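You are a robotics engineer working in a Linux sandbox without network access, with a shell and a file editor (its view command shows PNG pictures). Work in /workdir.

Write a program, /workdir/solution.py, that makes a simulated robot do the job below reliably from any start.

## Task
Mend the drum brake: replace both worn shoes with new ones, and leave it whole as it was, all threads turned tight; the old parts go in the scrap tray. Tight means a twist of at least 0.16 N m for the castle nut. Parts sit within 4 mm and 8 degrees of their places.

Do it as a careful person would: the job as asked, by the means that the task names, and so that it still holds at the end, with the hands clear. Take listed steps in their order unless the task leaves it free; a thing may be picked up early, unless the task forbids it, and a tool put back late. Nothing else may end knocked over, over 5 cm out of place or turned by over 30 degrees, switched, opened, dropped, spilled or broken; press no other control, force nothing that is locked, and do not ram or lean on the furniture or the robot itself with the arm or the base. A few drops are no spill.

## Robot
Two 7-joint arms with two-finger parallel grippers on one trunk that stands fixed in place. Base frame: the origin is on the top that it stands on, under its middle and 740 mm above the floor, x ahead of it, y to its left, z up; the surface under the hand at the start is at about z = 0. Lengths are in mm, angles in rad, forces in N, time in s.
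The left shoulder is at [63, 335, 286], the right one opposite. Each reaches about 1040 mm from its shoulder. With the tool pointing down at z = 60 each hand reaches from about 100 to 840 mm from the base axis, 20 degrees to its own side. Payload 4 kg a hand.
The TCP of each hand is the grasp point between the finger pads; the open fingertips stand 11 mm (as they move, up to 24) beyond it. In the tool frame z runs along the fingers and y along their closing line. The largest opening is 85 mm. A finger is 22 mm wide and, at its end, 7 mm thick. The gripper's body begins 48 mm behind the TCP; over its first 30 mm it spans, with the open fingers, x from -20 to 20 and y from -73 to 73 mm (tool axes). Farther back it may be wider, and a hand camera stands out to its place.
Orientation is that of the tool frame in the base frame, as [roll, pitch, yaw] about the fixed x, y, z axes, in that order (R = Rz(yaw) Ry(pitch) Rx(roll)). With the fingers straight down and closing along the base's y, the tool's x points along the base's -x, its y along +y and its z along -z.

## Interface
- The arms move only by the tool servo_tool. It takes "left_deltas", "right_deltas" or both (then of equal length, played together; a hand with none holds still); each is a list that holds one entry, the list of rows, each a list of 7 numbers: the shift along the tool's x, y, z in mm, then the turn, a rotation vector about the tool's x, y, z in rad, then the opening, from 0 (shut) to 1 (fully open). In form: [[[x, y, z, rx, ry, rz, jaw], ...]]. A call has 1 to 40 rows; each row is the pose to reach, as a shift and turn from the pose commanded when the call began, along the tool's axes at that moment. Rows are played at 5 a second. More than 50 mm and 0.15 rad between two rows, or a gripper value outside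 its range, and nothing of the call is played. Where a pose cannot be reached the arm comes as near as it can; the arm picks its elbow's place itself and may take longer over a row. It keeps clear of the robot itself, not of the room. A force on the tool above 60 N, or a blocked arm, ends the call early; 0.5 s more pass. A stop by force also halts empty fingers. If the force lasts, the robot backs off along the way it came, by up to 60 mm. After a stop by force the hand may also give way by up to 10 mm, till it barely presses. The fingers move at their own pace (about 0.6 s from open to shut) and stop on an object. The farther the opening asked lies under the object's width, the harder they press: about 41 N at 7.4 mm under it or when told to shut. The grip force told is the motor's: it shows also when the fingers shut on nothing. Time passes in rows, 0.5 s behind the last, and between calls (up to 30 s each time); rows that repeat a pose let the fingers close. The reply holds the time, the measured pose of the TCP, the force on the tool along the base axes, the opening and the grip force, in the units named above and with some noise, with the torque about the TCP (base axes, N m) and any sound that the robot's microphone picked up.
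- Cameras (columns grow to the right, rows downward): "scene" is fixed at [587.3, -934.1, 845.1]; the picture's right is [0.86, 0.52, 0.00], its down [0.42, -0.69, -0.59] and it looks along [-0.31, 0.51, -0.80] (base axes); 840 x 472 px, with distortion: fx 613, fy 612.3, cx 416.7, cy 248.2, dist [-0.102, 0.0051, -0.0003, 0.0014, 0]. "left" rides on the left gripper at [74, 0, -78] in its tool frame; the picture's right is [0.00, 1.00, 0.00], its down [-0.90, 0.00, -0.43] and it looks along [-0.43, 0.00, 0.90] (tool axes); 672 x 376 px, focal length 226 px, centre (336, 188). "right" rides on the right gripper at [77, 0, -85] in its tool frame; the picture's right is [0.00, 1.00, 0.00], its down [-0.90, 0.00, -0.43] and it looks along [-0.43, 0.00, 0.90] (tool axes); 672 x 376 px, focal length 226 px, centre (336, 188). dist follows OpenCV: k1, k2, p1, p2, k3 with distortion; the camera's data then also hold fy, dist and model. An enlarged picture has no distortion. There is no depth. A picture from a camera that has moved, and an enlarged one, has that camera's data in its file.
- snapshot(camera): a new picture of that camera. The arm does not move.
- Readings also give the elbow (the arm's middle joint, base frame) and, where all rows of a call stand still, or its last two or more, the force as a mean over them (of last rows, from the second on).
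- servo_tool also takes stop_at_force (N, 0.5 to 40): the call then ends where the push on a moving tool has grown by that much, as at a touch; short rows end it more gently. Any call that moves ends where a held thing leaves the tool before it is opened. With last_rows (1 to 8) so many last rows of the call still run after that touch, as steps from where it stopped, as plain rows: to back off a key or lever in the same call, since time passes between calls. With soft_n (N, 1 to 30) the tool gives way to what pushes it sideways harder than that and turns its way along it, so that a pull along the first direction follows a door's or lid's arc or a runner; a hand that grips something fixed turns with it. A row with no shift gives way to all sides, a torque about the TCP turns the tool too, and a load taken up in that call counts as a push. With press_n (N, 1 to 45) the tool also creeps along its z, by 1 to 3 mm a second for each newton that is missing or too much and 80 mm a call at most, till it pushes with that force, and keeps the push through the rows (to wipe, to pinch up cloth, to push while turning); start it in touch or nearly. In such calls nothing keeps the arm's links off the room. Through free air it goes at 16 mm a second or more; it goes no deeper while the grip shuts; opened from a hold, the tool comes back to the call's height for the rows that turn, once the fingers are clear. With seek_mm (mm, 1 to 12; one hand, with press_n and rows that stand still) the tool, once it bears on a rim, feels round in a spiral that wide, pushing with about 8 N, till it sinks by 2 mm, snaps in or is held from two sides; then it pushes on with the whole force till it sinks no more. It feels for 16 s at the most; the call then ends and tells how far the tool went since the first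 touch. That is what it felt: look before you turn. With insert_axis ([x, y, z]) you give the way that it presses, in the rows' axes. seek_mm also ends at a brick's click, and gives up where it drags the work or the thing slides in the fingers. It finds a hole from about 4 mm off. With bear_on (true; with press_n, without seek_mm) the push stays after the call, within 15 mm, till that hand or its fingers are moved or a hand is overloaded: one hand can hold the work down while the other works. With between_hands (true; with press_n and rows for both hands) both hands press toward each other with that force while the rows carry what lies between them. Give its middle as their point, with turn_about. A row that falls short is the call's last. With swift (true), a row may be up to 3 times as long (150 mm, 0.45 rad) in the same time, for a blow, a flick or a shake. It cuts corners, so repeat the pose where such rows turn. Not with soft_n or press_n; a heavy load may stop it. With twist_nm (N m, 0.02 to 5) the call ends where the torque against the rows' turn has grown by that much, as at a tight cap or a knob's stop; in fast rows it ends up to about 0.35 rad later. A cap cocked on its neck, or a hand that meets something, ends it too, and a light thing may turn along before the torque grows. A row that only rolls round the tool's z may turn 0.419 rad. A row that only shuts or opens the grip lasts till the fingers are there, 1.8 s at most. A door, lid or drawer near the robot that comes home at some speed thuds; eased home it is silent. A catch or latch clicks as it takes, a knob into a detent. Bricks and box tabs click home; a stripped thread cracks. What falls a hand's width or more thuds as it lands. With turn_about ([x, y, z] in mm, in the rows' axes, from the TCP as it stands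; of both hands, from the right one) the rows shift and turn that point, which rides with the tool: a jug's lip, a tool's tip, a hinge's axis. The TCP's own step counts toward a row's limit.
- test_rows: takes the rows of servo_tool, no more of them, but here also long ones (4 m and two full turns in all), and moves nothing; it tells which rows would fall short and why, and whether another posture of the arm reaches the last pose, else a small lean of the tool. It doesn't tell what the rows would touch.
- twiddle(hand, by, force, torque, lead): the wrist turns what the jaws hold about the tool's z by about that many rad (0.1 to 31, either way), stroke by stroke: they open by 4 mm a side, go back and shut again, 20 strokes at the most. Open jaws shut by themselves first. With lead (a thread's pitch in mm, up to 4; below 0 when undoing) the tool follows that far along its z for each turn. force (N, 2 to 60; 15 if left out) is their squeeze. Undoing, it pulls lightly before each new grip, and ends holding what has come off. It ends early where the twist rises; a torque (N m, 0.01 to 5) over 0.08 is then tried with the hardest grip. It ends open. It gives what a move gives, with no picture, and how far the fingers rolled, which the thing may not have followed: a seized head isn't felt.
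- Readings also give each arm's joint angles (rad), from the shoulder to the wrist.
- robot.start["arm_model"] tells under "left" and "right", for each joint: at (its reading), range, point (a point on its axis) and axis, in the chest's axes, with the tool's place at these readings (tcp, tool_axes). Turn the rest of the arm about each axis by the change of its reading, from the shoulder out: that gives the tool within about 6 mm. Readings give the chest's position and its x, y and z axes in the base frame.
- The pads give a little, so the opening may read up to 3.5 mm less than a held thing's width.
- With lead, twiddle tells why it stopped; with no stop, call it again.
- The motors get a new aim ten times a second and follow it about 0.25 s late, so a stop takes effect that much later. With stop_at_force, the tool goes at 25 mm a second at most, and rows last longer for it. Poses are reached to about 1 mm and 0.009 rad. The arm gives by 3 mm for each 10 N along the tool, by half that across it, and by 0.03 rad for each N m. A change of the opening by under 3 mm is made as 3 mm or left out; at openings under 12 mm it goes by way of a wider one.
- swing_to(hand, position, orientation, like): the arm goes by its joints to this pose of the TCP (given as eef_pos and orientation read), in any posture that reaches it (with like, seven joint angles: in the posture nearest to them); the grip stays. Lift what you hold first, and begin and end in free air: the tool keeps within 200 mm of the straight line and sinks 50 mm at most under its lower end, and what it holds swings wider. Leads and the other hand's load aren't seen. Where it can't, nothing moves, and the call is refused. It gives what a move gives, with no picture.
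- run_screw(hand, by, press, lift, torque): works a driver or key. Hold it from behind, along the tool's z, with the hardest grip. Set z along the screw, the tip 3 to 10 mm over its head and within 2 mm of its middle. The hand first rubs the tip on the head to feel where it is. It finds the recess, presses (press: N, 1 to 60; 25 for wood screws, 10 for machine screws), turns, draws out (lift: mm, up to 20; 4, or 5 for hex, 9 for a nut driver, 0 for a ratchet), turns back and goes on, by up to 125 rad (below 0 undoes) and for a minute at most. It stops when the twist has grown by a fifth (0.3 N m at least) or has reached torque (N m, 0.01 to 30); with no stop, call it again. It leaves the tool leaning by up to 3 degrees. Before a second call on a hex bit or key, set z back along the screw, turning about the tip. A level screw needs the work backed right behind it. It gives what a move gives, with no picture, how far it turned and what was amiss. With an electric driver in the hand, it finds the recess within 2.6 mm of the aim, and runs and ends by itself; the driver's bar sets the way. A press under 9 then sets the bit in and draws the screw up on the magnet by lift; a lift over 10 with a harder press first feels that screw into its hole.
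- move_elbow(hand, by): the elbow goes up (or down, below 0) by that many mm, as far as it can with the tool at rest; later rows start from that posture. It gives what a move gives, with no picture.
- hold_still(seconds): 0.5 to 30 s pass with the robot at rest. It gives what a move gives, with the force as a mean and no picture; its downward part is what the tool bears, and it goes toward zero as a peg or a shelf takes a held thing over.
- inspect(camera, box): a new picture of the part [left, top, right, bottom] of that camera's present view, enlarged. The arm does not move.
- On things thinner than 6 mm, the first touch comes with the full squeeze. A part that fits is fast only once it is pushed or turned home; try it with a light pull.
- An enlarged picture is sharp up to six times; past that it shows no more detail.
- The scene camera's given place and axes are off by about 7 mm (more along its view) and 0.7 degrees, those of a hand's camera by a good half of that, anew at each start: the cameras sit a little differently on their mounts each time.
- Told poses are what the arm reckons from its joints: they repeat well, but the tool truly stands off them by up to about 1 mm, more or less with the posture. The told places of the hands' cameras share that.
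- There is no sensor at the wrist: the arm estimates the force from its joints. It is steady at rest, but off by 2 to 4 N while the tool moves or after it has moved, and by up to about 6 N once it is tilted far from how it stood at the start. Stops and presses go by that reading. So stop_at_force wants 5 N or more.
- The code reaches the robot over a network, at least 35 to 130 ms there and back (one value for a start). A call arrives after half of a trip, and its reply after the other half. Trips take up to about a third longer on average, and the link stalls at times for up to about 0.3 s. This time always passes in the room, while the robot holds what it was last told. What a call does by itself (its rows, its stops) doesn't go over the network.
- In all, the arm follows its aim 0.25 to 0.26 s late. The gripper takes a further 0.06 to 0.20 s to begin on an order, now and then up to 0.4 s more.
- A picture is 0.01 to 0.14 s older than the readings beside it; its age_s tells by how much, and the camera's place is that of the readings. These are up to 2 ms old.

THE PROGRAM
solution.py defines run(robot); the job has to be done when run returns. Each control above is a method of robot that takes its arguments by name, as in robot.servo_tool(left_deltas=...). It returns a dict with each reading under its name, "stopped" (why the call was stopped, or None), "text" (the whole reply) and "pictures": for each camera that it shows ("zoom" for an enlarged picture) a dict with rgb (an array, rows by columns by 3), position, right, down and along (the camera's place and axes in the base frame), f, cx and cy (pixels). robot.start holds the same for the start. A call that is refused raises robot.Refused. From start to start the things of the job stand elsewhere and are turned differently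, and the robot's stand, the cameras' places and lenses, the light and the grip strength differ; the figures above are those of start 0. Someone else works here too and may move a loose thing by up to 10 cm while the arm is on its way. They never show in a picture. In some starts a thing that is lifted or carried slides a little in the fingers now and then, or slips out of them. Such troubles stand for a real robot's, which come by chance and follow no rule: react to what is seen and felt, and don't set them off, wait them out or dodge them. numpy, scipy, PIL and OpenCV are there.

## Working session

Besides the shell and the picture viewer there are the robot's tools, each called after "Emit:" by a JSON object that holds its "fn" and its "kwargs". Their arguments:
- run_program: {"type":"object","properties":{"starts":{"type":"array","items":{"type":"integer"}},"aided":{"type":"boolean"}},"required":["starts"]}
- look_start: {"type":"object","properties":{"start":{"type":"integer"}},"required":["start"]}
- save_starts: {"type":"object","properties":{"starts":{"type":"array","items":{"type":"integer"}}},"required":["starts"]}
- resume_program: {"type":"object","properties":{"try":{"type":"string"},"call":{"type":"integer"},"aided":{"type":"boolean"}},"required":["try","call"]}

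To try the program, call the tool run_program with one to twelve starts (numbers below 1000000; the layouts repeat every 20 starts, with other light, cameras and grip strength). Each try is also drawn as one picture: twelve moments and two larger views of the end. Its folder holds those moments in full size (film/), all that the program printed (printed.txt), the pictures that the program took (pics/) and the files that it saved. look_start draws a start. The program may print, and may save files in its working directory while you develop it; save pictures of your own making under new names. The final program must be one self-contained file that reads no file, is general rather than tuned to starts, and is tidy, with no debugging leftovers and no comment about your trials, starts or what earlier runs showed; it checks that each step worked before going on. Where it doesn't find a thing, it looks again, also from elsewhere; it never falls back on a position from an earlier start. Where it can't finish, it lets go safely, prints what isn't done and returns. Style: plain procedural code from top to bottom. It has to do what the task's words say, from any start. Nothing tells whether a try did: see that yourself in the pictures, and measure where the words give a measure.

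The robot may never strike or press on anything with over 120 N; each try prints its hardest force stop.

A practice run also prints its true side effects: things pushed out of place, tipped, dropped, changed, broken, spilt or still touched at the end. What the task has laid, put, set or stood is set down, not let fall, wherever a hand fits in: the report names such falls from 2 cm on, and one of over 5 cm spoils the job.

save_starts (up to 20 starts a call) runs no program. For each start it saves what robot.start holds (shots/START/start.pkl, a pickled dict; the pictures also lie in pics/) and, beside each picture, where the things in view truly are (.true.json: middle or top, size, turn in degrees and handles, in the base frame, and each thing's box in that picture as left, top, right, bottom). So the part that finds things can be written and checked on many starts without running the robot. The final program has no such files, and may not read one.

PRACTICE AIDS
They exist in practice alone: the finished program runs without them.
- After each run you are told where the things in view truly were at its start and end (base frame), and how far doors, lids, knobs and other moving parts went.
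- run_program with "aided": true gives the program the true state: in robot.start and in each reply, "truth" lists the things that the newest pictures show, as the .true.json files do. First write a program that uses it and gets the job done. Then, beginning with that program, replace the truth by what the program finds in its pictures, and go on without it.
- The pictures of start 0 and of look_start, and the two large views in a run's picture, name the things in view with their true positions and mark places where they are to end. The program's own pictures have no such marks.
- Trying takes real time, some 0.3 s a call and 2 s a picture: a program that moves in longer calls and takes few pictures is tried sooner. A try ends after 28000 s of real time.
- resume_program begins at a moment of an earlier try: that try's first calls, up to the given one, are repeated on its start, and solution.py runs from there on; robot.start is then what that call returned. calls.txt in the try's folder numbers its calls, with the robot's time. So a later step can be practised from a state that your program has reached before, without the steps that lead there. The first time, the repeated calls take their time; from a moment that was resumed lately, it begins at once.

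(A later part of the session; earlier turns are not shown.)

```bash
cd /workdir; cat src/30_vis.py src/40_move.py
```

```text
# ---------------------------------------------------------------- pictures

GOOD_FIT = 0.5
CHANCE = 0.22


def make_view(picture, tool=None, opening=None):
    """A picture with its camera; a hand's picture also knows where the fingers were."""
    u, _, vt = np.linalg.svd(np.stack([picture['right'], picture['down'], picture['along']], 1))
    told = pose(picture['position'])
    told[:3, :3] = u @ vt
    return dict(rgb=np.asarray(picture['rgb']), told=told, tool=tool, opening=opening, dist=picture.get('dist'),
                focal=np.array([picture['f'], picture.get('fy', picture['f'])]),
                centre=np.array([picture['cx'], picture['cy']]))


def camera_of(view):
    return view['told'] if view['tool'] is None else view['told'] @ STATE['hand mount']


def project(view, points):
    """The pixels at which a picture shows the points."""
    camera = camera_of(view)
    local = (np.asarray(points, float) - camera[:3, 3]) @ camera[:3, :3]
    flat = local[..., :2] / np.maximum(local[..., 2:], 1.0)
    if view['dist'] is not None:
        k1, k2, p1, p2, k3 = view['dist']
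        x, y = flat[..., 0], flat[..., 1]
        r2 = np.minimum(x * x + y * y, 1.6)
        gain = 1 + r2 * (k1 + r2 * (k2 + r2 * k3))
        flat = np.stack([x * gain + 2 * p1 * x * y + p2 * (r2 + 2 * x * x),
                         y * gain + 2 * p2 * x * y + p1 * (r2 + 2 * y * y)], -1)
    return flat * view['focal'] + view['centre']


def sample(image, pixels):
    """The image's values at pixels of any shape."""
    flat = pixels.reshape(-1, 2).astype(np.float32)
    padded = np.resize(flat, (len(flat) // 512 + 1, 512, 2))
    values = cv2.remap(image, padded, None, cv2.INTER_LINEAR, borderMode=cv2.BORDER_REPLICATE)
    values = values.reshape(len(padded) * 512, -1)
    return values[:len(flat)].reshape(*pixels.shape[:-1], values.shape[1])


def pixel_size(view, point):
    """How many mm one pixel covers at a point."""
    camera = camera_of(view)
    return float((np.asarray(point) - camera[:3, 3]) @ camera[:3, 2] / view['focal'][0])


def cover(view, clouds):
    """The pixels that the clouds of points cover, each taken as convex."""
    mask = np.zeros(view['rgb'].shape[:2], np.uint8)
    for points in clouds:
        cv2.fillConvexPoly(mask, cv2.convexHull(project(view, points).clip(-2e4, 2e4).astype(np.int32)), 255)
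    return mask


def finger_mask(view):
    """The pixels that the hand's own fingers cover."""
    if 'fingers' not in view:
        solids = finger_solids(view['opening']) if view['tool'] is not None else []
        view['fingers'] = cover(view, [carry(view['tool'], skin([s], 100)) for s in solids])
    return view['fingers']


def unhidden(view, pixels):
    """Which pixels lie inside the picture and beside the fingers."""
    inside = ((pixels > 4) & (pixels < np.array(view['rgb'].shape[1::-1]) - 5)).all(-1)
    return inside & (sample(finger_mask(view), pixels)[..., 0] == 0)


def in_sight(view, points, things):
    """Which points the camera sees past the fingers and past the things, given as (solids, pose)."""
    seen = unhidden(view, project(view, points))
    ways = camera_of(view)[:3, 3] - points
    ways /= np.linalg.norm(ways, axis=1, keepdims=True)
    steps = np.concatenate([[0.6, 1.2, 2, 3, 4.2, 5.5], np.arange(7, 40, 2.0), np.arange(42, 125, 4.0)])
    for solids, T in things:
        rays = points[seen, None] + ways[seen, None] * steps[:, None]
        seen[seen] = (distance(solids, carry(np.linalg.inv(T), rays)) > np.minimum(0.1 * steps - 0.2, 0.4)).all(1)
    return seen


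def blur(image, width):
    return cv2.GaussianBlur(image, (0, 0), width).reshape(image.shape)


def shades(view):
    """The picture smoothed, and scaled so that edges in dark and in bright parts count alike."""
    if 'shades' not in view:
        view['shades'] = np.log(blur(view['rgb'].astype(np.float32), 0.9) + 45)
    return view['shades']


def suited(views, solids):
    """The pictures as they best show a part: a spring is told from everything else by being green."""
    if solids is not SPRING:
        return views
    return [dict(view, shades=(shades(view)[..., 1:2] - shades(view)[..., ::2]).min(-1, keepdims=True).clip(0, 0.3))
            for view in views]


def slopes(image):
    return [cv2.Sobel(image, cv2.CV_32F, 1 - k, k, scale=0.125).reshape(image.shape) for k in (0, 1)]


def trace(view, solids, T, things=()):
    """The visible edge points of a part in its own frame, with their normals in the picture."""
    size = pixel_size(view, T[:3, 3])
    eye = carry(np.linalg.inv(T), camera_of(view)[:3, 3])
    points, ways = edges(solids, eye, max(0.8, 7 * size))
    here = project(view, carry(T, points))
    along = project(view, carry(T, points + 0.5 * ways)) - here
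    length = np.linalg.norm(along, axis=1)
    keep = in_sight(view, carry(T, points), [(solids, T), *things]) & (length * size > 0.1)
    normals = (along[keep] / length[keep, None])[:, ::-1] * [-1, 1]
    return dict(view=view, points=points[keep], normals=normals, size=size)


def profiles(line, pixels, reach):
    """The edge strength across each traced point, at every pixel from -reach to reach."""
    normals = line['normals'][:, None, None]
    spots = pixels[:, None, None] + np.arange(-reach, reach + 1)[:, None, None] * normals \
        + np.array([-1.5, 0, 1.5])[:, None] * normals[..., ::-1] * [1, -1]
    gx, gy = (sample(g, spots).mean(2) for g in slopes(shades(line['view'])))
    across = np.linalg.norm(gx * normals[:, 0, :, :1] + gy * normals[:, 0, :, 1:], axis=-1)
    sideways = np.linalg.norm(gx * normals[:, 0, :, 1:] - gy * normals[:, 0, :, :1], axis=-1)
    return np.maximum(across - 0.7 * sideways, 0)


def nearest_peaks(strength, width):
    """For each profile the offset of its most likely edge, and how clear that edge is."""
    reach = strength.shape[1] // 2
    here, before, after = strength[:, 1:-1], strength[:, :-2], strength[:, 2:]
    offsets = np.arange(1 - reach, reach) + 0.5 * (after - before) / np.maximum(2 * here - before - after, 1e-6)
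    clear = np.where((here >= before) & (here > after), here ** 2 / (here ** 2 + 0.02 ** 2), 0)
    best = (clear * here ** 0.3 * np.exp(-0.5 * (offsets / width) ** 2)).argmax(1)
    rows = np.arange(len(best))
    return np.where(clear[rows, best] > 0, offsets[rows, best], 0), clear[rows, best]


def sensitivity(lines, place, x):
    """Where place(x) draws the traced points, and how far each moves across its edge with each unknown."""
    here = place(x)
    moved = [place(x + 0.02 * step) for step in np.eye(len(x))]
    return here, [np.stack([((m[k] - here[k]) * line['normals']).sum(1) / 0.02 for m in moved], 1)
                  for k, line in enumerate(lines)]


def sweep(lines, place, x, trials):
    """Of the trial steps from x, the one that lays the traced points best on edges."""
    here, rates = sensitivity(lines, place, x)
    total = np.zeros(len(trials))
    for line, pixels, rate in zip(lines, here, rates):
        if len(pixels):
            every = max(1, len(pixels) // 350)
            offsets = np.rint(rate[::every].astype(np.float32) @ trials.T.astype(np.float32)).astype(np.int32)
            reach, slack = int(np.abs(offsets).max()) + 1, 1 + 2 * int(0.35 / line['size'])
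            strength = maximum_filter1d(profiles(line, pixels, reach)[::every], slack, axis=1)
            strength = (strength / (strength + 0.04)).astype(np.float32)
            total += np.take_along_axis(strength, offsets + reach, 1).sum(0) * every
    return x + trials[total.argmax()]


def settle(lines, place, x, spread, widths=(1.0, 0.6, 0.4, 0.25, 0.25)):
    """Refine the unknowns x until the traced points lie on edges. Also gives the share of points that do."""
    start, share = np.array(x, float), 0.0
    for width in widths:
        here, rates = sensitivity(lines, place, x)
        misses, clear, scales = [], [], []
        for line, pixels in zip(lines, here):
            scale = max(width / line['size'], 1.0 + width)
            offsets, quality = nearest_peaks(profiles(line, pixels, int(2.5 * scale) + 2), scale)
            misses.append(offsets / scale)
            clear.append(quality)
            scales.append(np.full(len(pixels), scale))
        misses, clear = np.concatenate(misses), np.concatenate(clear)
        if len(misses) < 12:
            return x, 0.0
        A, step = np.vstack(rates) / np.concatenate(scales)[:, None], np.zeros(len(x))
        for _ in range(5):
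            weights = clear / (1 + ((misses - A @ step) / 0.6) ** 2) ** 2
            step = np.linalg.solve(A.T @ (A * weights[:, None]) + np.diag(1 / np.square(spread)),
                                   A.T @ (weights * misses) + (start - x) / np.square(spread))
        x = x + step
        share = float(np.mean(clear * (np.abs(misses - A @ step) < 1.0)))
    return x, share


def fit(views, solids, T, frame, reach, things=()):
    """Fit a part's pose to the pictures. reach bounds its three shifts and three turns, along the axes of frame."""
    views, free = suited(views, solids), np.flatnonzero(reach)
    reach = np.array(reach, float)[free]

    def moved(x):
        step = np.zeros(6)
        step[free] = x
        return frame @ nudge(step) @ np.linalg.inv(frame) @ T

    def place(x):
        return [project(line['view'], carry(moved(x), line['points'])) for line in lines]

    x = np.zeros(len(free))
    lines = [trace(view, solids, T, things) for view in views]
    if sum(len(line['points']) for line in lines) < 12:
        return T, 0.0
    size = max(np.linalg.norm(carry(np.linalg.inv(frame) @ T, line['points']), axis=1).max(initial=1) for line in lines)
    steps = np.where(free < 3, 0.7, 0.7 * 57 / size)
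    steps *= max(1, (np.prod(2 * (reach // steps) + 1) / 20000) ** (1 / len(free)))
    x = sweep(lines, place, x, lattice(reach, steps))
    lines = [trace(view, solids, moved(x), things) for view in views]
    x, share = settle(lines, place, x, reach)
    return moved(x), share


def best_of(pairs, key=1):
    return max(pairs, key=lambda pair: pair[key], default=(None, 0.0))


def ground_grid(centre, reach, grid, z=0.0):
    """Points of a level square round centre, indexed by their steps along y and x."""
    steps = np.arange(-int(reach / grid), int(reach / grid) + 1) * grid
    return np.stack(np.broadcast_arrays(centre[0] + steps, centre[1] + steps[:, None], z), -1).astype(np.float32)


def unexplained(view, things):
    """The pixels that lie away from the edges of the things, given as (solids, pose)."""
    mask = np.ones(view['rgb'].shape[:2], np.float32)
    for solids, T in things:
        solids = [dict(s, show='nfs') for s in solids]
        points = carry(T, edges(solids, carry(np.linalg.inv(T), camera_of(view)[:3, 3]), 2)[0])
        for pixel in project(view, points[in_sight(view, points, [(solids, T)])]).astype(int).tolist():
            cv2.circle(mask, pixel, 3, 0, -1)
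    return mask


def edge_field(views, points):
    """For each point of a level grid a complex number: how clearly an edge shows there, and twice its direction."""
    total, count = 0, 0
    for view in views:
        pixels = project(view, points)
        gx, gy = slopes(sample(shades(view), pixels))
        seen = unhidden(view, pixels)
        weight = seen * sample(view['weights'], pixels)[..., 0] if 'weights' in view else seen
        total = total + weight * ((gx + 1j * gy) ** 2).sum(-1) / ((gx * gx + gy * gy).sum(-1) + 0.04 ** 2)
        count = count + seen
    return (total / np.maximum(count, min(len(views), 2))).astype(np.complex64)


def edge_cells(solids, poses, grid):
    """For each pose the grid cells of a part's edges as seen from above, each with one of twelve directions."""
    solids = [dict(s, show='') if s.get('radius', np.inf) < 1.2 * grid else s for s in solids]
    traced, models = {}, []
    for T in poses:
        eye = tuple(carry(np.linalg.inv(T), 500 * UP).round())
        if eye not in traced:
            points, ways = edges(solids, np.array(eye), 1.3 * grid)
            bare = (distance(solids, points[:, None] + np.outer([1.5, 3, 6, 12, 24], T[2, :3])) > 0.05).all(1)
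            traced[eye] = np.array([points, ways])[:, bare & (np.abs(ways @ T[2, :3]) < 0.75)]
        points, ways = traced[eye] @ T[:3, :3].T
        directions = np.arctan2(ways[:, 1], ways[:, 0]) / math.pi * 12 + 6
        cells = np.rint(np.column_stack([(points + T[:3, 3]) / grid, directions])).astype(int)
        cells[:, 2], cells[:, 3] = cells[:, 2].clip(0), cells[:, 3] % 12
        models.append(np.unique(cells, axis=0))
    return models


def spot(views, solids, poses, centre, reach, grid, rise=0.0, skip=None):
    """For each pose, where within reach of centre and up to rise higher the part matches best.

    Gives (score, pose), best first. Edges on the bench or on known things do not count, nor do those far from both.
    A pose with few edges proves less.
    """
    views = [dict(view, shades=blur(shades(view), 0.35 * grid / pixel_size(view, centre)))
             for view in suited(views, solids)]
    models = edge_cells(solids, poses, grid)
    border, half, layers = np.abs(np.vstack(models)[:, :2]).max() + 1, int(reach / grid), int(rise / grid) + 1
    levels, size = np.unique(np.unique(np.vstack(models)[:, 2])[:, None] + np.arange(layers)), 2 * half + 1
    field = np.zeros((12, levels.max() + 1, size + 2 * border, size + 2 * border), np.int16)
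    for level in levels[levels > 0]:
        points = ground_grid(centre, (half + border + 0.5) * grid, grid, level * grid)
        gap = np.minimum(gaps(points, 2 * border * grid, skip), level * grid)
        edge = edge_field(views, points) * (gap > 0.6 * grid) * (gap < 2 * border * grid)
        field[:, level] = np.rint(60 * np.multiply.outer(np.exp(-1j * math.pi / 6 * np.arange(12)), edge).real)
    matches = []
    for T, cells in zip(poses, models):
        score = np.zeros((layers, size, size), np.int16)
        for x, y, z, direction in (cells + [border, border, 0, 0]).tolist():
            score += field[direction, z:z + layers, y:y + size, x:x + size]
        z, y, x = np.unravel_index(score.argmax(), score.shape)
        evidence = (score[z, y, x] / 60 - CHANCE * (len(cells) + 5)) / (max(map(len, models)) + 5)
        matches.append((CHANCE + evidence, shifted(T, centre * [1, 1, 0] + grid * np.array([x - half, y - half, z]))))
    return sorted(matches, key=lambda match: -match[0])


def refine(views, name, T, reach):
    """Fit a part among the known things, widely and then narrowly. A washer has no turn to find."""
    for share in (1, 0.4):
        bounds = share * np.array([*reach[:5], reach[5] * (name != 'washer')])
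        frame = T @ pose(middle(name)) if reach[2] else pose(carry(T, middle(name)))
        T, quality = fit(views, shape(name), T, frame, bounds, others(name))
    return T, quality


def fit_matches(views, name, matches, reach, count, trust=1.0):
    """Fit a count of the likeliest matches of each tilt, two to a place at most.

    Gives (pose, quality + trust * score), best first.
    """
    tried, fits = {}, []
    for score, T in matches:
        alike = tried.setdefault(round(tilt_of(T)), [])
        beside = [U for U in alike if np.linalg.norm(carry(U, middle(name)) - carry(T, middle(name))) < 15]
        if len(alike) < count and len(beside) < 2 and all(apart(name, T, U) > 0.25 * girth(name) for U in beside):
            alike.append(T)
            T, quality = refine(views, name, T, reach)
            fits.append((T, (quality + trust * score) * rests(name, T)))
    return sorted(fits, key=lambda pair: -pair[1])


# ---------------------------------------------------------------- moving the arm

SHOULDER = np.array([60.0, -330.0, 286.0])
UPPER_ARM, FOREARM, HAND_LENGTH = 420.8, 314.3, 309.5
LEAST_STRETCH = 240.0
FINGERS_DOWN = pose(pitch=180)
HIGH = 320.0
ALOFT = 400.0
EMPTY = 1.5
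MAP_GRID = 2.0
HAND_CAMERA = pose((77, 0, -85), 90, 0, -25.5)


def note(reply):
    """Keep the readings of a reply."""
    STATE['tool'] = pose(reply['right_eef_pos'], *np.degrees(reply['right_orientation'])[::-1])
    STATE['width'] = reply['right_width']
    STATE['foot turn'], STATE['wrist bend'], STATE['wrist roll'] = np.degrees(reply['right_joint angles'])[[0, 5, 6]]
    STATE['elbow'] = np.array(reply['right_elbow'])
    return reply


def spin_between(A, B):
    """The part of the turn from A to B that is about the vertical."""
    change = B[..., :3, :3] @ A[:3, :3].T
    return np.degrees(np.arctan2(change[..., 1, 0] - change[..., 0, 1], change[..., 0, 0] + change[..., 1, 1]))


def bearing_of(points):
    """The direction from the shoulder to each point, as seen from above."""
    return np.degrees(np.arctan2(points[..., 1] - SHOULDER[1], points[..., 0] - SHOULDER[0]))


def wrist_of(T):
    return T[..., :3, 3] - HAND_LENGTH * T[..., :3, 2]


def posture(T):
    """The wrist's distance from the shoulder, and how far the hand is twisted from facing the arm's foot."""
    wrist = wrist_of(T)
    return np.linalg.norm(wrist - SHOULDER, axis=-1), wrap(spin_between(FINGERS_DOWN, T) - bearing_of(wrist) - 180)


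def wrist_bend(T):
    """How far the hand points down from the forearm's line when the elbow is up. Below zero the wrist flips over."""
    spoke = wrist_of(T) - SHOULDER
    stretch, radius = np.linalg.norm(spoke, axis=-1), np.linalg.norm(spoke[..., :2], axis=-1)
    corner = np.arccos(np.clip((FOREARM ** 2 + stretch ** 2 - UPPER_ARM ** 2) / (2 * FOREARM * stretch), -1, 1))
    outward = np.arctan2((T[..., :2, 2] * spoke[..., :2]).sum(-1) / radius, -T[..., 2, 2])
    return 90 + np.degrees(np.arctan2(spoke[..., 2], radius) - corner - outward)


def cramped(T):
    """Whether the arm would be folded too tightly for a pose."""
    return (posture(T)[0] < LEAST_STRETCH) | (wrist_bend(T) < 2)


def upright(position, twist):
    """The tool's pose with the fingers straight down and the hand twisted by that much."""
    return pose(position, bearing_of(position) + 180 + twist) @ FINGERS_DOWN


def lift(T, height, step):
    """Poses from T straight up or down to a height."""
    rise = height - T[2, 3]
    return [raised(T, by) for by in np.linspace(0, rise, int(abs(rise) / step) + 2)[1:]]


def way(B, step, turn=8.0):
    """Poses from where the hand is to B. It turns the way round that keeps the wrist's roll within its range."""
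    A = STATE['aim']
    shift, spin = B[:3, 3] - A[:3, 3], spin_between(A, B)
    lean = Rotation.from_matrix(pose(yaw=-spin)[:3, :3] @ B[:3, :3] @ A[:3, :3].T).as_rotvec(degrees=True)

    def poses(spin, count):
        return [pose(A[:3, 3] + t * shift, t * spin) @ nudge([0, 0, 0, *(t * lean)]) @ shifted(A, -A[:3, 3])
                for t in np.arange(count + 1) / count]

    rolls = np.unwrap([posture(T)[1] for T in poses(spin, 12)], period=360)
    spin -= 360 * round(rolls[-1] / 360) + 360 * round((STATE['wrist roll'] - rolls[0]) / 360)
    return poses(spin, math.ceil(max(np.linalg.norm(shift) / step, math.hypot(spin, *lean) / turn, 1)))[1:]


def play(robot, path, **options):
    """Move the hand through the poses. Gives why it stopped early, or None."""
    path = path + path[-1:]
    for first in range(0, len(path), 20):
        rows = []
        for T in path[first:first + 20]:
            step = np.linalg.inv(STATE['aim']) @ T
            turn = Rotation.from_matrix(step[:3, :3]).as_rotvec()
            rows.append([*step[:3, 3].tolist(), *turn.tolist(), STATE['jaw'] / 85])
        reply = note(robot.servo_tool(right_deltas=[rows], **options))
        STATE['aim'] = T
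        if reply['stopped'] or 'out of reach' in reply['text']:
            STATE['aim'] = STATE['tool']
            return reply['stopped'] or 'out of reach'
    miss = np.linalg.inv(T) @ STATE['tool']
    miss = np.array([*miss[:3, 3], *Rotation.from_matrix(miss[:3, :3]).as_rotvec(degrees=True)])
    trust = 0.4 if np.linalg.norm(miss[:3]) < 2.5 else 1.0
    STATE['aim'] = T @ nudge(trust * miss)
    return None


def go(robot, T, step=40.0, **options):
    """Move the hand straight to a pose. Gives why it stopped early, or None."""
    return play(robot, way(T, step), **options)


def rise_to(robot, height):
    """Lift the hand straight up, unless it is that high already."""
    if STATE['aim'][2, 3] < height:
        play(robot, lift(STATE['aim'], height, 15))


def tuck_in_left_arm(robot):
    """Draw the idle left hand straight in towards its foot, out of the right arm's way."""
    T = pose(robot.start['left_eef_pos'], *np.degrees(robot.start['left_orientation'])[::-1])
    foot = SHOULDER * [1, -1, 0]
    spoke = T[:3, 3] * [1, 1, 0] - foot
    shift = (foot + 300 * spoke / np.linalg.norm(spoke) + ALOFT * UP - T[:3, 3]) @ T[:3, :3]
    robot.servo_tool(left_deltas=[[[*(min(k / 14, 1) * shift).tolist(), 0, 0, 0, 1] for k in range(1, 17)]])


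def straighten(robot, place):
    """Take the hand high over a place, and swing the arm into its plain posture with the elbow up.

    A wrist that has flipped over swings back only while it is nearly straight.
    """
    T = upright(place * [1, 1, 0] + ALOFT * UP, 0)
    rise_to(robot, ALOFT)
    if STATE['tool'][2, 3] > HIGH:
        go(robot, T, 20)
        lean = 72 * (STATE['wrist bend'] < 0)
        U = T @ pose(-HAND_LENGTH * UP, pitch=lean) @ pose(HAND_LENGTH * UP)
        go(robot, U)
        try:
            note(robot.swing_to(hand='right', position=U[:3, 3].tolist(),
                                orientation=Rotation.from_matrix(U[:3, :3]).as_euler('xyz').tolist(),
                                like=np.radians([bearing_of(place), 0, 0, 92, 0, 86 - lean, 0]).tolist()))
        except robot.Refused:
            note(robot.move_elbow(hand='right', by=300))
        STATE['aim'] = STATE['tool']
        go(robot, T)


def set_jaw(robot, opening):
    """Open or shut the fingers, and give the opening that they come to."""
    STATE['jaw'] = float(np.clip(opening, 0, 85))
    play(robot, [STATE['aim']])
    return STATE['width']


def room(points, skip=None):
    """How far the points stay from the known things, from the bench and from what may stand beside it."""
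    cells = np.rint((points[:, :2] - STATE['map'][0, 0, :2]) / MAP_GRID).astype(int).clip(0, len(STATE['map']) - 1)
    least = min(25.0, (points[:, 2] - STATE['heights'][cells[:, 1], cells[:, 0]]).min())
    return gaps(points, least, skip).min() if least > 0 else least


def headroom(T):
    """How far a pose must rise for the arm to reach it and the hand to pass, with its load or its moving fingers."""
    if STATE['held']:
        more = carry(np.linalg.inv(STATE['grip']), SKINS[kind(STATE['held'])])
    else:
        more = hand_skin(round(STATE['jaw']))[::3]
    points = carry(T, np.vstack([HAND_BODY, hand_skin(round(STATE['width']))[::3], more]))
    rise = max(0.0, 40 - points[:, 2].min())
    while (lack := 13 - room(points + rise * UP)) > 0 or cramped(raised(T, rise)):
        rise += max(lack, 4)
    return rise


def travel(robot, goal, **options):
    """Take the hand to a pose: up, round the arm's foot as low as is free, and down. Gives why it stopped, or None."""
    start, step = STATE['aim'], 12.0 if STATE['held'] else 20.0
    path = [start] + way(goal, step)
    spokes = np.array([T[:3, 3] - SHOULDER for T in path]) * [1, 1, 0]
    lengths = np.linalg.norm(spokes, axis=1, keepdims=True)
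    bends = spokes * (np.linspace(lengths[0], lengths[-1], len(path)) / lengths - 1)
    path = [shifted(T, bend + (min(start[2, 3], goal[2, 3]) - T[2, 3]) * UP) for T, bend in zip(path, bends)]
    rises = np.array([headroom(T) for T in path])
    rises[[0, -1]] = np.maximum(rises[[0, -1]], np.array([start[2, 3], goal[2, 3]]) - path[0][2, 3])
    path = [raised(T, (rises - step * np.abs(np.arange(len(path)) - k)).max()) for k, T in enumerate(path)]
    up, down = lift(start, path[0][2, 3], step), lift(path[-1], goal[2, 3], step)
    return play(robot, up + path[:1] + path + path[-1:] * 2 + down, **options)


def visit(robot, T):
    """Take the hand to a pose, or to the lowest free place above it. Gives why it stopped, or None."""
    bearing = bearing_of(wrist_of(STATE['aim']))
    if STATE['wrist bend'] < 0 or (not STATE['held'] and abs(STATE['foot turn'] - bearing) > 100):
        straighten(robot, WORLD['brake'][:3, 3])
    elif abs((STATE['elbow'] - SHOULDER) @ unit(bearing + 90)) > 130:
        note(robot.move_elbow(hand='right', by=300))
        STATE['aim'] = STATE['tool']
    stopped = travel(robot, raised(T, headroom(T)))
    if stopped and not (STATE['held'] and STATE['width'] < EMPTY):
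        straighten(robot, WORLD['brake'][:3, 3])
        stopped = travel(robot, raised(T, headroom(T)))
    return stopped


def look(robot, points=None, margin=6.0):
    """A picture from the hand, enlarged so that it just shows the points."""
    box = [0, 0, 672, 376]
    if points is not None:
        local = carry(np.linalg.inv(STATE['tool'] @ HAND_CAMERA @ STATE['hand mount']), np.reshape(points, (-1, 3)))
        depth = np.maximum(local[:, 2:], 20)
        pixels, border = local[:, :2] / depth * 226 + [336, 188], margin * 226 / depth
        low, high = (pixels - border).min(0), (pixels + border).max(0)
        half = np.array([336, 188]) * np.clip(((high - low) / [672, 376]).max(), 1 / 6, 1)
        centre = np.clip((low + high) / 2, half, [672, 376] - half)
        box = np.rint([*(centre - half), *(centre + half)]).astype(int).tolist()
    reply = robot.snapshot(camera='right') if box[2] - box[0] > 640 else robot.inspect(camera='right', box=box)
    picture = reply['pictures'].get('zoom') or reply['pictures']['right']
    return make_view(picture, STATE['tool'], STATE['width'])
```

```bash
cd /workdir; cat src/45_plan.py src/55_find.py
```

```text
# ---------------------------------------------------------------- choosing a grip and a place

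def grips(width, opening, places, pitches, depths, makeshift=0, rolls=(0,)):
    """Tool poses in a part's frame. The fingers close along each place's y, with their tips each depth past it.

    makeshift is the cost of a grip that serves only for a part that has fallen.
    A part that is taken with a roll about its x turns by that much between the closing fingers.
    """
    tips = tip_reach(width)
    held = [(place @ pose(yaw=turn) @ FINGERS_DOWN @ pose(pitch=pitch) @ pose((0, 0, depth - tips)), 0.4 * rank)
            for place in places for turn in (0, 180) for pitch in pitches for rank, depth in enumerate(depths)]
    return [dict(pose=pose(roll=roll) @ T, held=T, width=width, opening=opening, makeshift=makeshift > 0,
                 cost=cost + makeshift * (1 + abs(roll) / 10)) for T, cost in held for roll in rolls]


ALL_ROUND = range(-180, 180, 15)
SLIGHT_ROLLS, WIDE_ROLLS = (-15, -11, 0, 11, 15), range(-20, 21, 10)
NUT_FLATS, NUT_CORNERS = ([pose((0, 0, 6), yaw) for yaw in range(first, 180, 60)] for first in (30, 0))
WASHER_RIM, DRUM_HUB = ([pose((0, 0, z), yaw) for yaw in range(0, 180, 15)] for z in (3, 46))
DRUM_WALL = [pose(64.3 * unit(a) + 3 * UP, a + 90) for a in ALL_ROUND]
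SPRING_COIL, SPRING_ENDS = ([pose((x, 0, 0), roll=roll) for x in places for roll in range(-90, 91, 45)]
                            for places in ((-16, -8, 0, 8, 16), (-29, -23, 23, 29)))
SPRING_LENGTH = [pose(roll=roll) @ pose((0, y, 0), 90) for roll in range(-120, 121, 15) for y in (-7, 0, 7)]
SHOE_WALL = [pose(56.3 * unit(a) + 14 * UP, a + 90) for a in (-12, 0, 12)]
SHOE_RIM = [pose(56.3 * unit(a) + 16 * UP, a + 90) for a in range(-20, 21, 10)]
SHOE_WEB = [pose(49 * unit(a) + 3 * UP, a + 90) for a in range(-50, 51, 10)]
GRIPS = dict(
    nut=[*grips(24, 38, NUT_FLATS, [0], [4.5]),
         *grips(24, 36, NUT_FLATS, ALL_ROUND, [7, 4, 1, -2], 2),
         *grips(28, 38, NUT_CORNERS, ALL_ROUND, [7, 4], 4),
         *grips(28, 38, NUT_CORNERS, [-15, 0, 15], [1, -2], 4)],
    washer=[*grips(30, 42, WASHER_RIM, [0], [2]),
            *grips(30, 38, WASHER_RIM, ALL_ROUND, [7, 2, -1], 2)],
    drum=[*grips(40, 58, DRUM_HUB, [-8, 0, 8], [8]),
          *grips(40, 54, DRUM_HUB, range(-30, 31, 15), [6, 2], 2),
          *grips(40, 54, DRUM_HUB, [-45, 45], [6, 2], 7),
          *grips(6, 15, DRUM_WALL, [-135, 135], [14, 10], 2)],
    spring=[*grips(12, 15.5, [pose((x, 0, 0)) for x in (-9, -7, 7, 9)], [-18, -14, 14, 18], [0.6], rolls=SLIGHT_ROLLS),
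            *grips(12, 15.5, [pose((x, 0, 0)) for x in (-8, 8)], [0], [2.5], rolls=SLIGHT_ROLLS),
            *grips(12, 15.5, SPRING_COIL, [-30, -22, -15, 15, 22, 30], [2, 0.5], 2, WIDE_ROLLS),
            *grips(12, 15.5, SPRING_COIL, [-14, -7, 0, 7, 14], [3.5, 2], 2, WIDE_ROLLS),
            *grips(12, 15.5, SPRING_ENDS, [-14, -7, 0, 7, 14], [3.5, 2], 4, WIDE_ROLLS),
            *grips(78, 85, SPRING_LENGTH, [0], [4, 2.5], 6)],
    shoe=[*grips(10, 18, SHOE_WALL, [-30, -24, -18, -9, 0, 9, 18, 24, 30], [2]),
          *grips(10, 18, SHOE_RIM, range(-70, 71, 10), [2], 2),
          *grips(26, 36, SHOE_WEB, ALL_ROUND, [6, 1], 2),
          *(grip for a in range(-60, 61, 10) for grip in
            grips(22, 32, [pose(56 * unit(a) + 11 * UP, a, 0, 90)], ALL_ROUND, [6, 3, 1], 2 + abs(a) / 30))])


def strain(T, openings):
    """How awkward tool poses are for the arm; infinite where it cannot take them."""
    (stretch, twist), bend = posture(T), wrist_bend(T)
    x, y, z, height = np.moveaxis(T[..., 2, :], -1, 0)
    lean = np.degrees(np.arccos(np.clip(-z, -1, 1)))
    tips = height + (tip_reach(openings) - 2) * z - 11 * np.abs(x) - (openings / 2 + 7) * np.abs(y)
    folding = (np.maximum(290 - stretch, 0) / 50) ** 2 + np.maximum(16 - bend, 0) * lean / 100
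    possible = ~cramped(T) & (stretch < 700) & (bend < 100) & (lean < 48) & (np.abs(twist) < 150) & (tips > 0)
    return np.where(possible, (lean / 25) ** 2 + (twist / 110) ** 2 + folding, np.inf)


def tightness(T, grip, skip):
    """A cost for how narrowly the hand gets to a pose and away, along its fingers and straight up."""
    wide, shut = hand_skin(grip['opening']), hand_skin(grip['width'])
    least = min(room(carry(T, shut), skip[0]), room(carry(T, wide), skip[1])) + 0.7
    for back in (3, 10, 20, 32, 46, 60):
        if least > 0.9:
            least = min(least, room(carry(T, wide - back * UP), skip[1]), room(carry(T, shut) + back * UP, skip[0]))
    return 1.5 * max(4 - least, 0) + 0.1 * max(10 - least, 0) if least > 0.9 else np.inf


def blocked(poses, openings):
    """A quick test of many tool poses: which put some point of the open hand inside a thing."""
    free = np.ones(len(poses), bool)
    for opening, every in itertools.product(np.unique(openings), (101, 19)):
        rows = np.flatnonzero(free & (openings == opening))
        points = hand_skin(opening)[::every] @ poses[rows, :3, :3].transpose(0, 2, 1) + poses[rows, None, :3, 3]
        free[rows] = gaps(points, 1).min(1) > 0.2
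    return ~free


def likely_grips(name, choice):
    """Those of the grips that the arm can take on a part and that pass the quick test, with their costs."""
    poses = WORLD[name] @ np.array([grip['pose'] for grip in choice])
    openings = np.array([grip['opening'] for grip in choice])
    costs = strain(poses, openings)
    usable = np.flatnonzero(np.isfinite(costs))
    usable = usable[~blocked(poses[usable], openings[usable])]
    return [choice[k] for k in usable], costs[usable]


def takeable(name):
    """Whether the hand can get at a part with any of its grips."""
    return any(np.isfinite(tightness(WORLD[name] @ grip['pose'], grip, (name, None)))
               for grip in likely_grips(name, GRIPS[kind(name)])[0])


def plan(name, goals, choice):
    """The best grip and goal for moving a part, or None. goals are (cost, pose). A held part has but one grip."""
    choice, costs = likely_grips(name, choice) if name in WORLD else (choice, 0)
    if not goals or not choice:
        return None
    held, openings, extra = (np.array([grip[key] for grip in choice]) for key in ('held', 'opening', 'cost'))
    totals = np.array([cost + costs + extra + strain(goal @ held, openings) for cost, goal in goals])
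    taking, best, least, checks = {} if name in WORLD else {0: 0}, None, np.inf, 1500
    for flat in np.argsort(totals, axis=None):
        row, column = divmod(flat, len(choice))
        if totals[row, column] >= least or checks <= 0:
            break
        grip, goal = choice[column], goals[row][1]
        if column not in taking:
            taking[column] = tightness(WORLD[name] @ grip['pose'], grip, (name, None))
            checks -= 1
        if totals[row, column] + taking[column] < least:
            total = totals[row, column] + taking[column] + tightness(goal @ grip['held'], grip, (name, name))
            checks -= 1
            if total < least - 0.3:
                best, least, checks = (grip, goal), total, min(checks, 100)
    return best


def off_kept_place(name, points):
    """How far the points lie from the place on the bench that is kept free for the drum."""
    if name == 'drum' or STATE['kept place'] is None:
        return np.inf
    return np.linalg.norm((points - STATE['kept place'])[:, :2], axis=1) - girth('drum')


def free_places(name, count):
    """Places on bare bench with room for a part, as (cost, point): near it, and far from edges and other things."""
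    points = STATE['map'][::6, ::6].reshape(-1, 3).astype(float)
    margin = STATE['inland'][::6, ::6].ravel() - girth(name)
    gap = np.minimum(gaps(points + 5 * UP, girth(name) + 40, name), off_kept_place(name, points)) - girth(name)
    here = carry(WORLD[name] if name in WORLD else held_pose(), middle(name))
    reach = np.linalg.norm((points - SHOULDER)[:, :2], axis=1)
    lack = np.maximum(8 - margin, 12 - gap).clip(0)
    costs = np.linalg.norm((points - here)[:, :2], axis=1) / 100 + (np.abs(reach - 430) - 140).clip(0) / 30
    costs += (60 - margin).clip(0) / 25 + (25 - margin).clip(0) / 5 + (38 - gap).clip(0) / 10 + lack / 4
    costs[(reach > 685) | (lack > girth(name) - np.ptp(SKINS[kind(name)], axis=0)[:2].min() / 2)] = np.inf
    places = []
    while len(places) < count and np.isfinite(costs.min()):
        places.append((costs.min(), points[costs.argmin()]))
        costs[np.linalg.norm(points - places[-1][1], axis=1) < 30] = np.inf
    return places


def lies_free(name, T, spare=0.0):
    """Whether a part lies on the bench with room round it."""
    points = carry(T, SKINS[kind(name)])
    gap = min(room(points + 12 * UP, name), np.min(off_kept_place(name, points)) - 3)
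    return points[:, 2].min() < 3 and gap > 5 + spare


def bench_goals(name):
    """Upright poses for a part on the bench. A rolled spring is let go just over it, turned so that it tips flat."""
    ways = [(0, 0, 0)] + [(4, 6.5, 7), (45, 0, 20), (49, 6.5, 27), (90, 0, 40)] * (kind(name) == 'spring')
    return [(cost + extra, standing(name, pose(yaw=yaw, roll=side), place + height * UP))
            for cost, place in free_places(name, 8) for yaw in range(0, 360, 30)
            if lies_free(name, standing(name, pose(yaw=yaw), place), 3)
            for roll, height, extra in ways for side in {roll, -roll}]


def in_tray(T):
    """Whether a shoe in that pose lies in the tray."""
    points = carry(np.linalg.inv(WORLD['tray']) @ T, SKINS['shoe'])
    return (np.abs(points[:, :2]) < [85, 80]).all() and points[:, 2].min() < 33


def tray_goals(name):
    """Poses for a shoe in the tray, upright or lying as it does now, and off the middle so that another finds room."""
    goals, tilt = [], tilt_of(WORLD[name] if name in WORLD else held_pose())
    ways = [turn for turn in resting_turns('shoe')[::6] if tilt_of(turn) < 1 or abs(tilt_of(turn) - tilt) < 40]
    for x, y, turn in itertools.product(range(-45, 46, 15), range(-45, 46, 15), ways):
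        T = WORLD['tray'] @ standing(name, turn, np.array([x, y, 4.0]))
        points = carry(np.linalg.inv(WORLD['tray']) @ T, SKINS['shoe'])
        if (np.abs(points[:, :2]) < [75, 70]).all():
            crowded = room(carry(T, SKINS['shoe']) + 6 * UP, name) < 5
            goals.append((8 * crowded + tilt_of(T) / 60 - math.hypot(x, y) / 15, raised(T, 27 * crowded)))
    return goals


def allows(name, T, grip, key):
    """Whether the hand can be at a part in that pose, with the grip as it is taken ('pose') or as it is then 'held'."""
    tool = T @ grip[key]
    return np.isfinite(strain(tool, grip['opening'])) and np.isfinite(tightness(tool, grip, (name, name)))


def edge_goals():
    """Poses for an overturned drum: on its edge, where the hand can get at the hub even if the drum rolls a little."""
    goals, on_hub = [], grips(40, 54, DRUM_HUB[:1], [-45, 45], [2])
    for (cost, place), yaw in itertools.product(free_places('drum', 5), ALL_ROUND):
        T = standing('drum', pose(yaw=yaw, pitch=90), place)
        if any(all(allows('drum', T @ pose(yaw=roll), grip, 'pose') for roll in (-10, 10)) for grip in on_hub):
            goals += [(cost, T @ pose(yaw=spin)) for spin in ALL_ROUND]
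    return goals


def halfway_goals(name):
    """Poses on the bench in which a fallen part lies nearer to upright than it does now."""
    turn = shifted(WORLD[name], -WORLD[name][:3, 3])
    tipped = sorted((nudge([0, 0, 0, *(angle * unit(axis))]) @ turn
                     for axis in range(0, 360, 15) for angle in (30, 45, 60, 75)), key=tilt_of)
    ways = [(0, T) for T in resting_turns(kind(name))[::3] if tilt_of(T) > 1]
    ways += [(tilt_of(T) / 6, pose(yaw=yaw) @ T) for T in tipped[:24] for yaw in range(0, 360, 45)]
    return [(cost + extra, standing(name, T, place)) for cost, place in free_places(name, 3)
            for extra, T in ways if tilt_of(T) < tilt_of(turn) - 15]


def regrip_plan(name, goals):
    """A move to the bench after which a part can be taken to one of the goals, or at least lies nearer to upright."""
    choice = GRIPS[kind(name)]
    if name == 'drum' and tilt_of(WORLD[name]) > 135:
        return plan(name, edge_goals(), choice)
    fitting = [grip for grip in choice
               if not grip['makeshift'] and any(allows(name, T, grip, 'held') for _, T in goals[:14])]
    handy = [(cost, T) for cost, T in bench_goals(name)
             if tilt_of(T) > 1 or any(allows(name, T, grip, 'pose') for grip in fitting)]
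    return plan(name, handy, choice) or plan(name, halfway_goals(name), choice)


# ---------------------------------------------------------------- finding a part again

GREATEST_TILT = dict(nut=180, washer=90, drum=180, spring=90, shoe=180)
PERIOD = dict(nut=60, washer=5, drum=72, spring=180, shoe=360, tray=180)
HUNT_REACH = 110.0


def glance(robot, name):
    """Look whether a part lies as and about where it is thought to, and if so correct its pose."""
    view = look(robot, carry(WORLD[name], SKINS[kind(name)]), 8)
    spins = range(-36, 36, 9) if name == 'drum' and tilt_of(WORLD[name]) < 135 else [0]
    T, quality = best_of(refine([view], name, WORLD[name] @ pose(yaw=spin), (5, 5, 0, 0, 0, 6)) for spin in spins)
    tilted, if_tilted = refine([view], name, T, (3, 3, 4, 8, 8, 3))
    if quality > GOOD_FIT and (quality > if_tilted - 0.2 or apart(name, T, tilted) < 2.5):
        WORLD[name] = T
    return WORLD[name] is T


def look_round(robot, point, side, points, margin):
    """Four pictures of the points, taken with the hand over a point but stepped aside in turn."""
    for hub, least, most in ((WORLD['brake'][:3, 3], 0, 280), (SHOULDER, 205, 580)):
        spoke = (point - hub) * [1, 1, 0]
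        length = max(np.linalg.norm(spoke), 1)
        point = point + spoke * (np.clip(length, least, most) / length - 1)
    views = []
    for twist in sorted((-135, -45, 45, 135), reverse=bool(STATE['wrist roll'] > 0)):
        visit(robot, upright(point, twist) @ pose((-30, side, 0)))
        views.append(look(robot, points, margin))
    return views


def resting_turns(part):
    """The ways that a kind of part rests on level ground: a shoe also on its pins or lining, a drum also on its hub."""
    ways = dict(shoe=[pose(pitch=168), *(pose(pitch=90.3) @ pose(yaw=rock) for rock in (6, -2))],
                drum=[pose(pitch=180)])
    return [turn @ lying for lying in [np.eye(4), *ways.get(part, [])] for turn in turns(PERIOD[part], 5)]


@functools.cache
def all_turns(part):
    """Every way that a kind of part may be turned, in steps."""
    return resting_turns(part) + [
        pose(yaw=yaw, pitch=tilt) @ pose(yaw=spin) for tilt in range(15, GREATEST_TILT[part] + 1, 15)
        for yaw in np.linspace(0, 360, max(1, round(24 * unit(tilt)[1])), endpoint=False)
        for spin in range(0, PERIOD[part], 15 if tilt < 180 else 5)]


def dark_places(views, centre, top):
    """Where the nut may lie: just over some surface, and darker than its surroundings in every picture."""
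    points = np.stack([ground_grid(centre, HUNT_REACH + 20, 2.5, z) for z in np.arange(7, top + 14, 3)], 2)
    circle, darkness = np.array([unit(a)[:2] for a in range(0, 360, 30)]), []
    for view in views:
        pixels = project(view, points)
        shade = blur(sample(shades(view).mean(-1), pixels)[..., 0], 0.8)
        body, ring = (np.sort([np.roll(shade, step, (0, 1)) for step in np.rint(radius * circle).astype(int)], 0)
                      for radius in (3.4, 7.6))
        darkness.append(np.where(unhidden(view, pixels), ring[2:7].mean(0) - body[4:10].mean(0), 0.1).clip(-0.1, 0.4))
    gap = np.minimum(gaps(points, 20, 'nut'), points[..., 2])
    borne = (np.abs(gap - 10) < 5) & (np.gradient(gap, 3, axis=2) > 0.7)
    return peaks(points[8:-8, 8:-8], (np.sort(darkness, 0)[:3].mean(0) * borne)[8:-8, 8:-8], 25)


def peaks(points, scores, spacing):
    """The three points with the best scores that lie some way apart."""
    points, scores, best = np.reshape(points, (-1, 3)).astype(float), np.ravel(scores).astype(float), []
    while len(best) < 3 and scores.max() > 0:
        best.append(points[scores.argmax()])
        scores[np.linalg.norm(points - best[-1], axis=1) < spacing] = 0
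    return best


def likely_places(views, name, centre, top):
    """Where the middle of a part may be, round centre and on things up to the height top."""
    if name == 'nut':
        return dark_places(views, centre, top)
    masks = [unexplained(view, [] if name in SPRINGS else others(name)) for view in views]
    fits, part = [], kind(name)
    on_bench, anyhow = (resting_turns(part), 0, 2, 0, 4), (all_turns(part), top + 3, 3, 0.3, 3)
    for ways, rise, coarsest, if_explained, count in (on_bench, anyhow):
        weighted = [dict(view, weights=mask.clip(if_explained)) for view, mask in zip(views, masks)]
        poses = [standing(name, turn, np.zeros(3)) for turn in ways]
        grid = np.clip(girth(name) / 20, 1.8, coarsest)
        matches = spot(weighted, shape(name), poses, centre, HUNT_REACH, grid, rise, name)
        fits += fit_matches(views, name, matches, (3, 3, 3, 9, 9, 9), count)
    return peaks([carry(T, middle(name)) for T, _ in fits], [score - 0.6 for _, score in fits], 12)


def identify(views, name, place):
    """How a part lies whose middle is about at a place, and the quality of that fit."""
    poses = [shifted(turn, (place[2] - 8) * UP - carry(turn, middle(name))) for turn in all_turns(kind(name))]
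    matches = spot(views, shape(name), poses, place, 9, np.clip(girth(name) / 30, 0.9, 2), 16, name)
    T, quality = fit_matches(views, name, matches, (2, 2, 2, 9, 9, 9), 2, 0)[0]
    level, if_level = refine(views, name, grounded(name, levelled(T)), (2, 2, 0, 0, 0, 3))
    return grounded(name, level if tilt_of(T) < 20 and if_level > quality - 0.08 else T), quality


def examine(robot, name, place):
    """Look closely from four sides whether a part lies at a place, in whatever way, and if so note its pose."""
    size, thought = girth(name), WORLD[name]
    WORLD[name] = shifted(thought, place - carry(thought, middle(name)))
    T, quality = identify(look_round(robot, place + (65 + size) * UP, 40, place, size + 14), name, place)
    alike = [T @ pose(yaw=spin) for spin in range(0, 360, 72 if name == 'drum' else 360)]
    WORLD[name] = min(alike, key=lambda U: abs(wrap(yaw_of(U) - yaw_of(thought)))) if quality > GOOD_FIT else thought
    return quality > GOOD_FIT


def hunt(robot, name, centre):
    """Look for a part round a place, however it lies and on whatever. Tells whether it is there."""
    centre, size = centre * [1, 1, 0], girth(name)
    known = np.vstack([carry(T, SKINS[kind(other)]) for other, T in WORLD.items()
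                       if other not in (name, 'arm', 'leaflet')])
    ground = np.vstack([[centre + (HUNT_REACH + size) * unit(a) for a in range(0, 360, 30)],
                        known[np.linalg.norm((known - centre)[:, :2], axis=1) < HUNT_REACH + size]])
    views = look_round(robot, centre + (150 + size) * UP, 70, ground, 12)
    return any(examine(robot, name, place) for place in likely_places(views, name, centre, ground[:, 2].max()))


def changed_places(robot, name):
    """The places on the bench that differ most from the first pictures, apart from where known things are or were."""
    points, total, count = STATE['map'] + 5 * UP, 0, 0
    things = [*STATE['first world'].items(), *(item for item in WORLD.items() if item[0] != name)]
    for before in STATE['first views']:
        visit(robot, before['tool'])
        now = look(robot)
        covered = cover(now, [carry(T, SKINS[kind(thing)]) for thing, T in things])
        pixels = project(now, points)
        seen = unhidden(now, pixels) & (sample(cv2.dilate(covered, np.ones((5, 5))), pixels)[..., 0] == 0)
        change = (sample(shades(now), pixels) - sample(shades(before), project(before, points))) * seen[..., None]
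        total = total + seen * np.sqrt(blur(np.linalg.norm(blur(change, 1.5) - blur(change, 10), axis=-1), 3))
        count = count + seen
    possible = (STATE['heights'] < 100) & (np.linalg.norm((points - SHOULDER)[..., :2], axis=-1) > 130)
    return peaks(points, possible * total / (count + 0.5), 100)


def search(robot, name):
    """Find a missing part: just where it was, there about, where the bench has changed, or on the larger things."""
    last, STATE['jaw'] = carry(WORLD[name], middle(name)), 0.0
    if (rests(name, WORLD[name]) and examine(robot, name, last)) or hunt(robot, name, last):
        return
    if name == 'nut' and examine(robot, name, carry(WORLD['brake'], 122 * UP)):
        return
    large = [WORLD[other][:3, 3] for other in ('brake', 'drum', 'tray') if other in WORLD]
    if not any(hunt(robot, name, place) for place in changed_places(robot, name) + large):
        raise Stuck(f'the {name} was not found')


def search_tray(robot):
    """Find the tray again from higher up. What lay in it has moved along."""
    before = WORLD['tray']
    inside = {name: WORLD.pop(name) for name in WORN_SHOES if name in WORLD and in_tray(WORLD[name])}
    if not any(find_standing(look_round(robot, before[:3, 3] + height * UP, 60, None, 0), 'tray', before[:3, 3], 200)
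               for height in (200, HIGH)):
        raise Stuck('the scrap tray was not found')
    after = min((WORLD['tray'] @ pose(yaw=turn) for turn in (0, 180)), key=lambda T: apart('tray', T, before))
    WORLD.update({name: after @ np.linalg.inv(before) @ T for name, T in inside.items()})


def find(robot, name):
    """Look at a part from above. If it is not there, search for it and for what lay where it is now."""
    point, twist = carry(WORLD[name], middle(name)), np.clip(posture(STATE['aim'])[1], -135, 135)
    visit(robot, upright(point + (75 + girth(name) / 2) * UP, twist) @ pose((-30, 0, 0)))
    if not glance(robot, name):
        search(robot, name)
        for other in lighter(name):
            if gap_between(name, other) < -2:
                hunt(robot, other, carry(WORLD[other], middle(other)))
```

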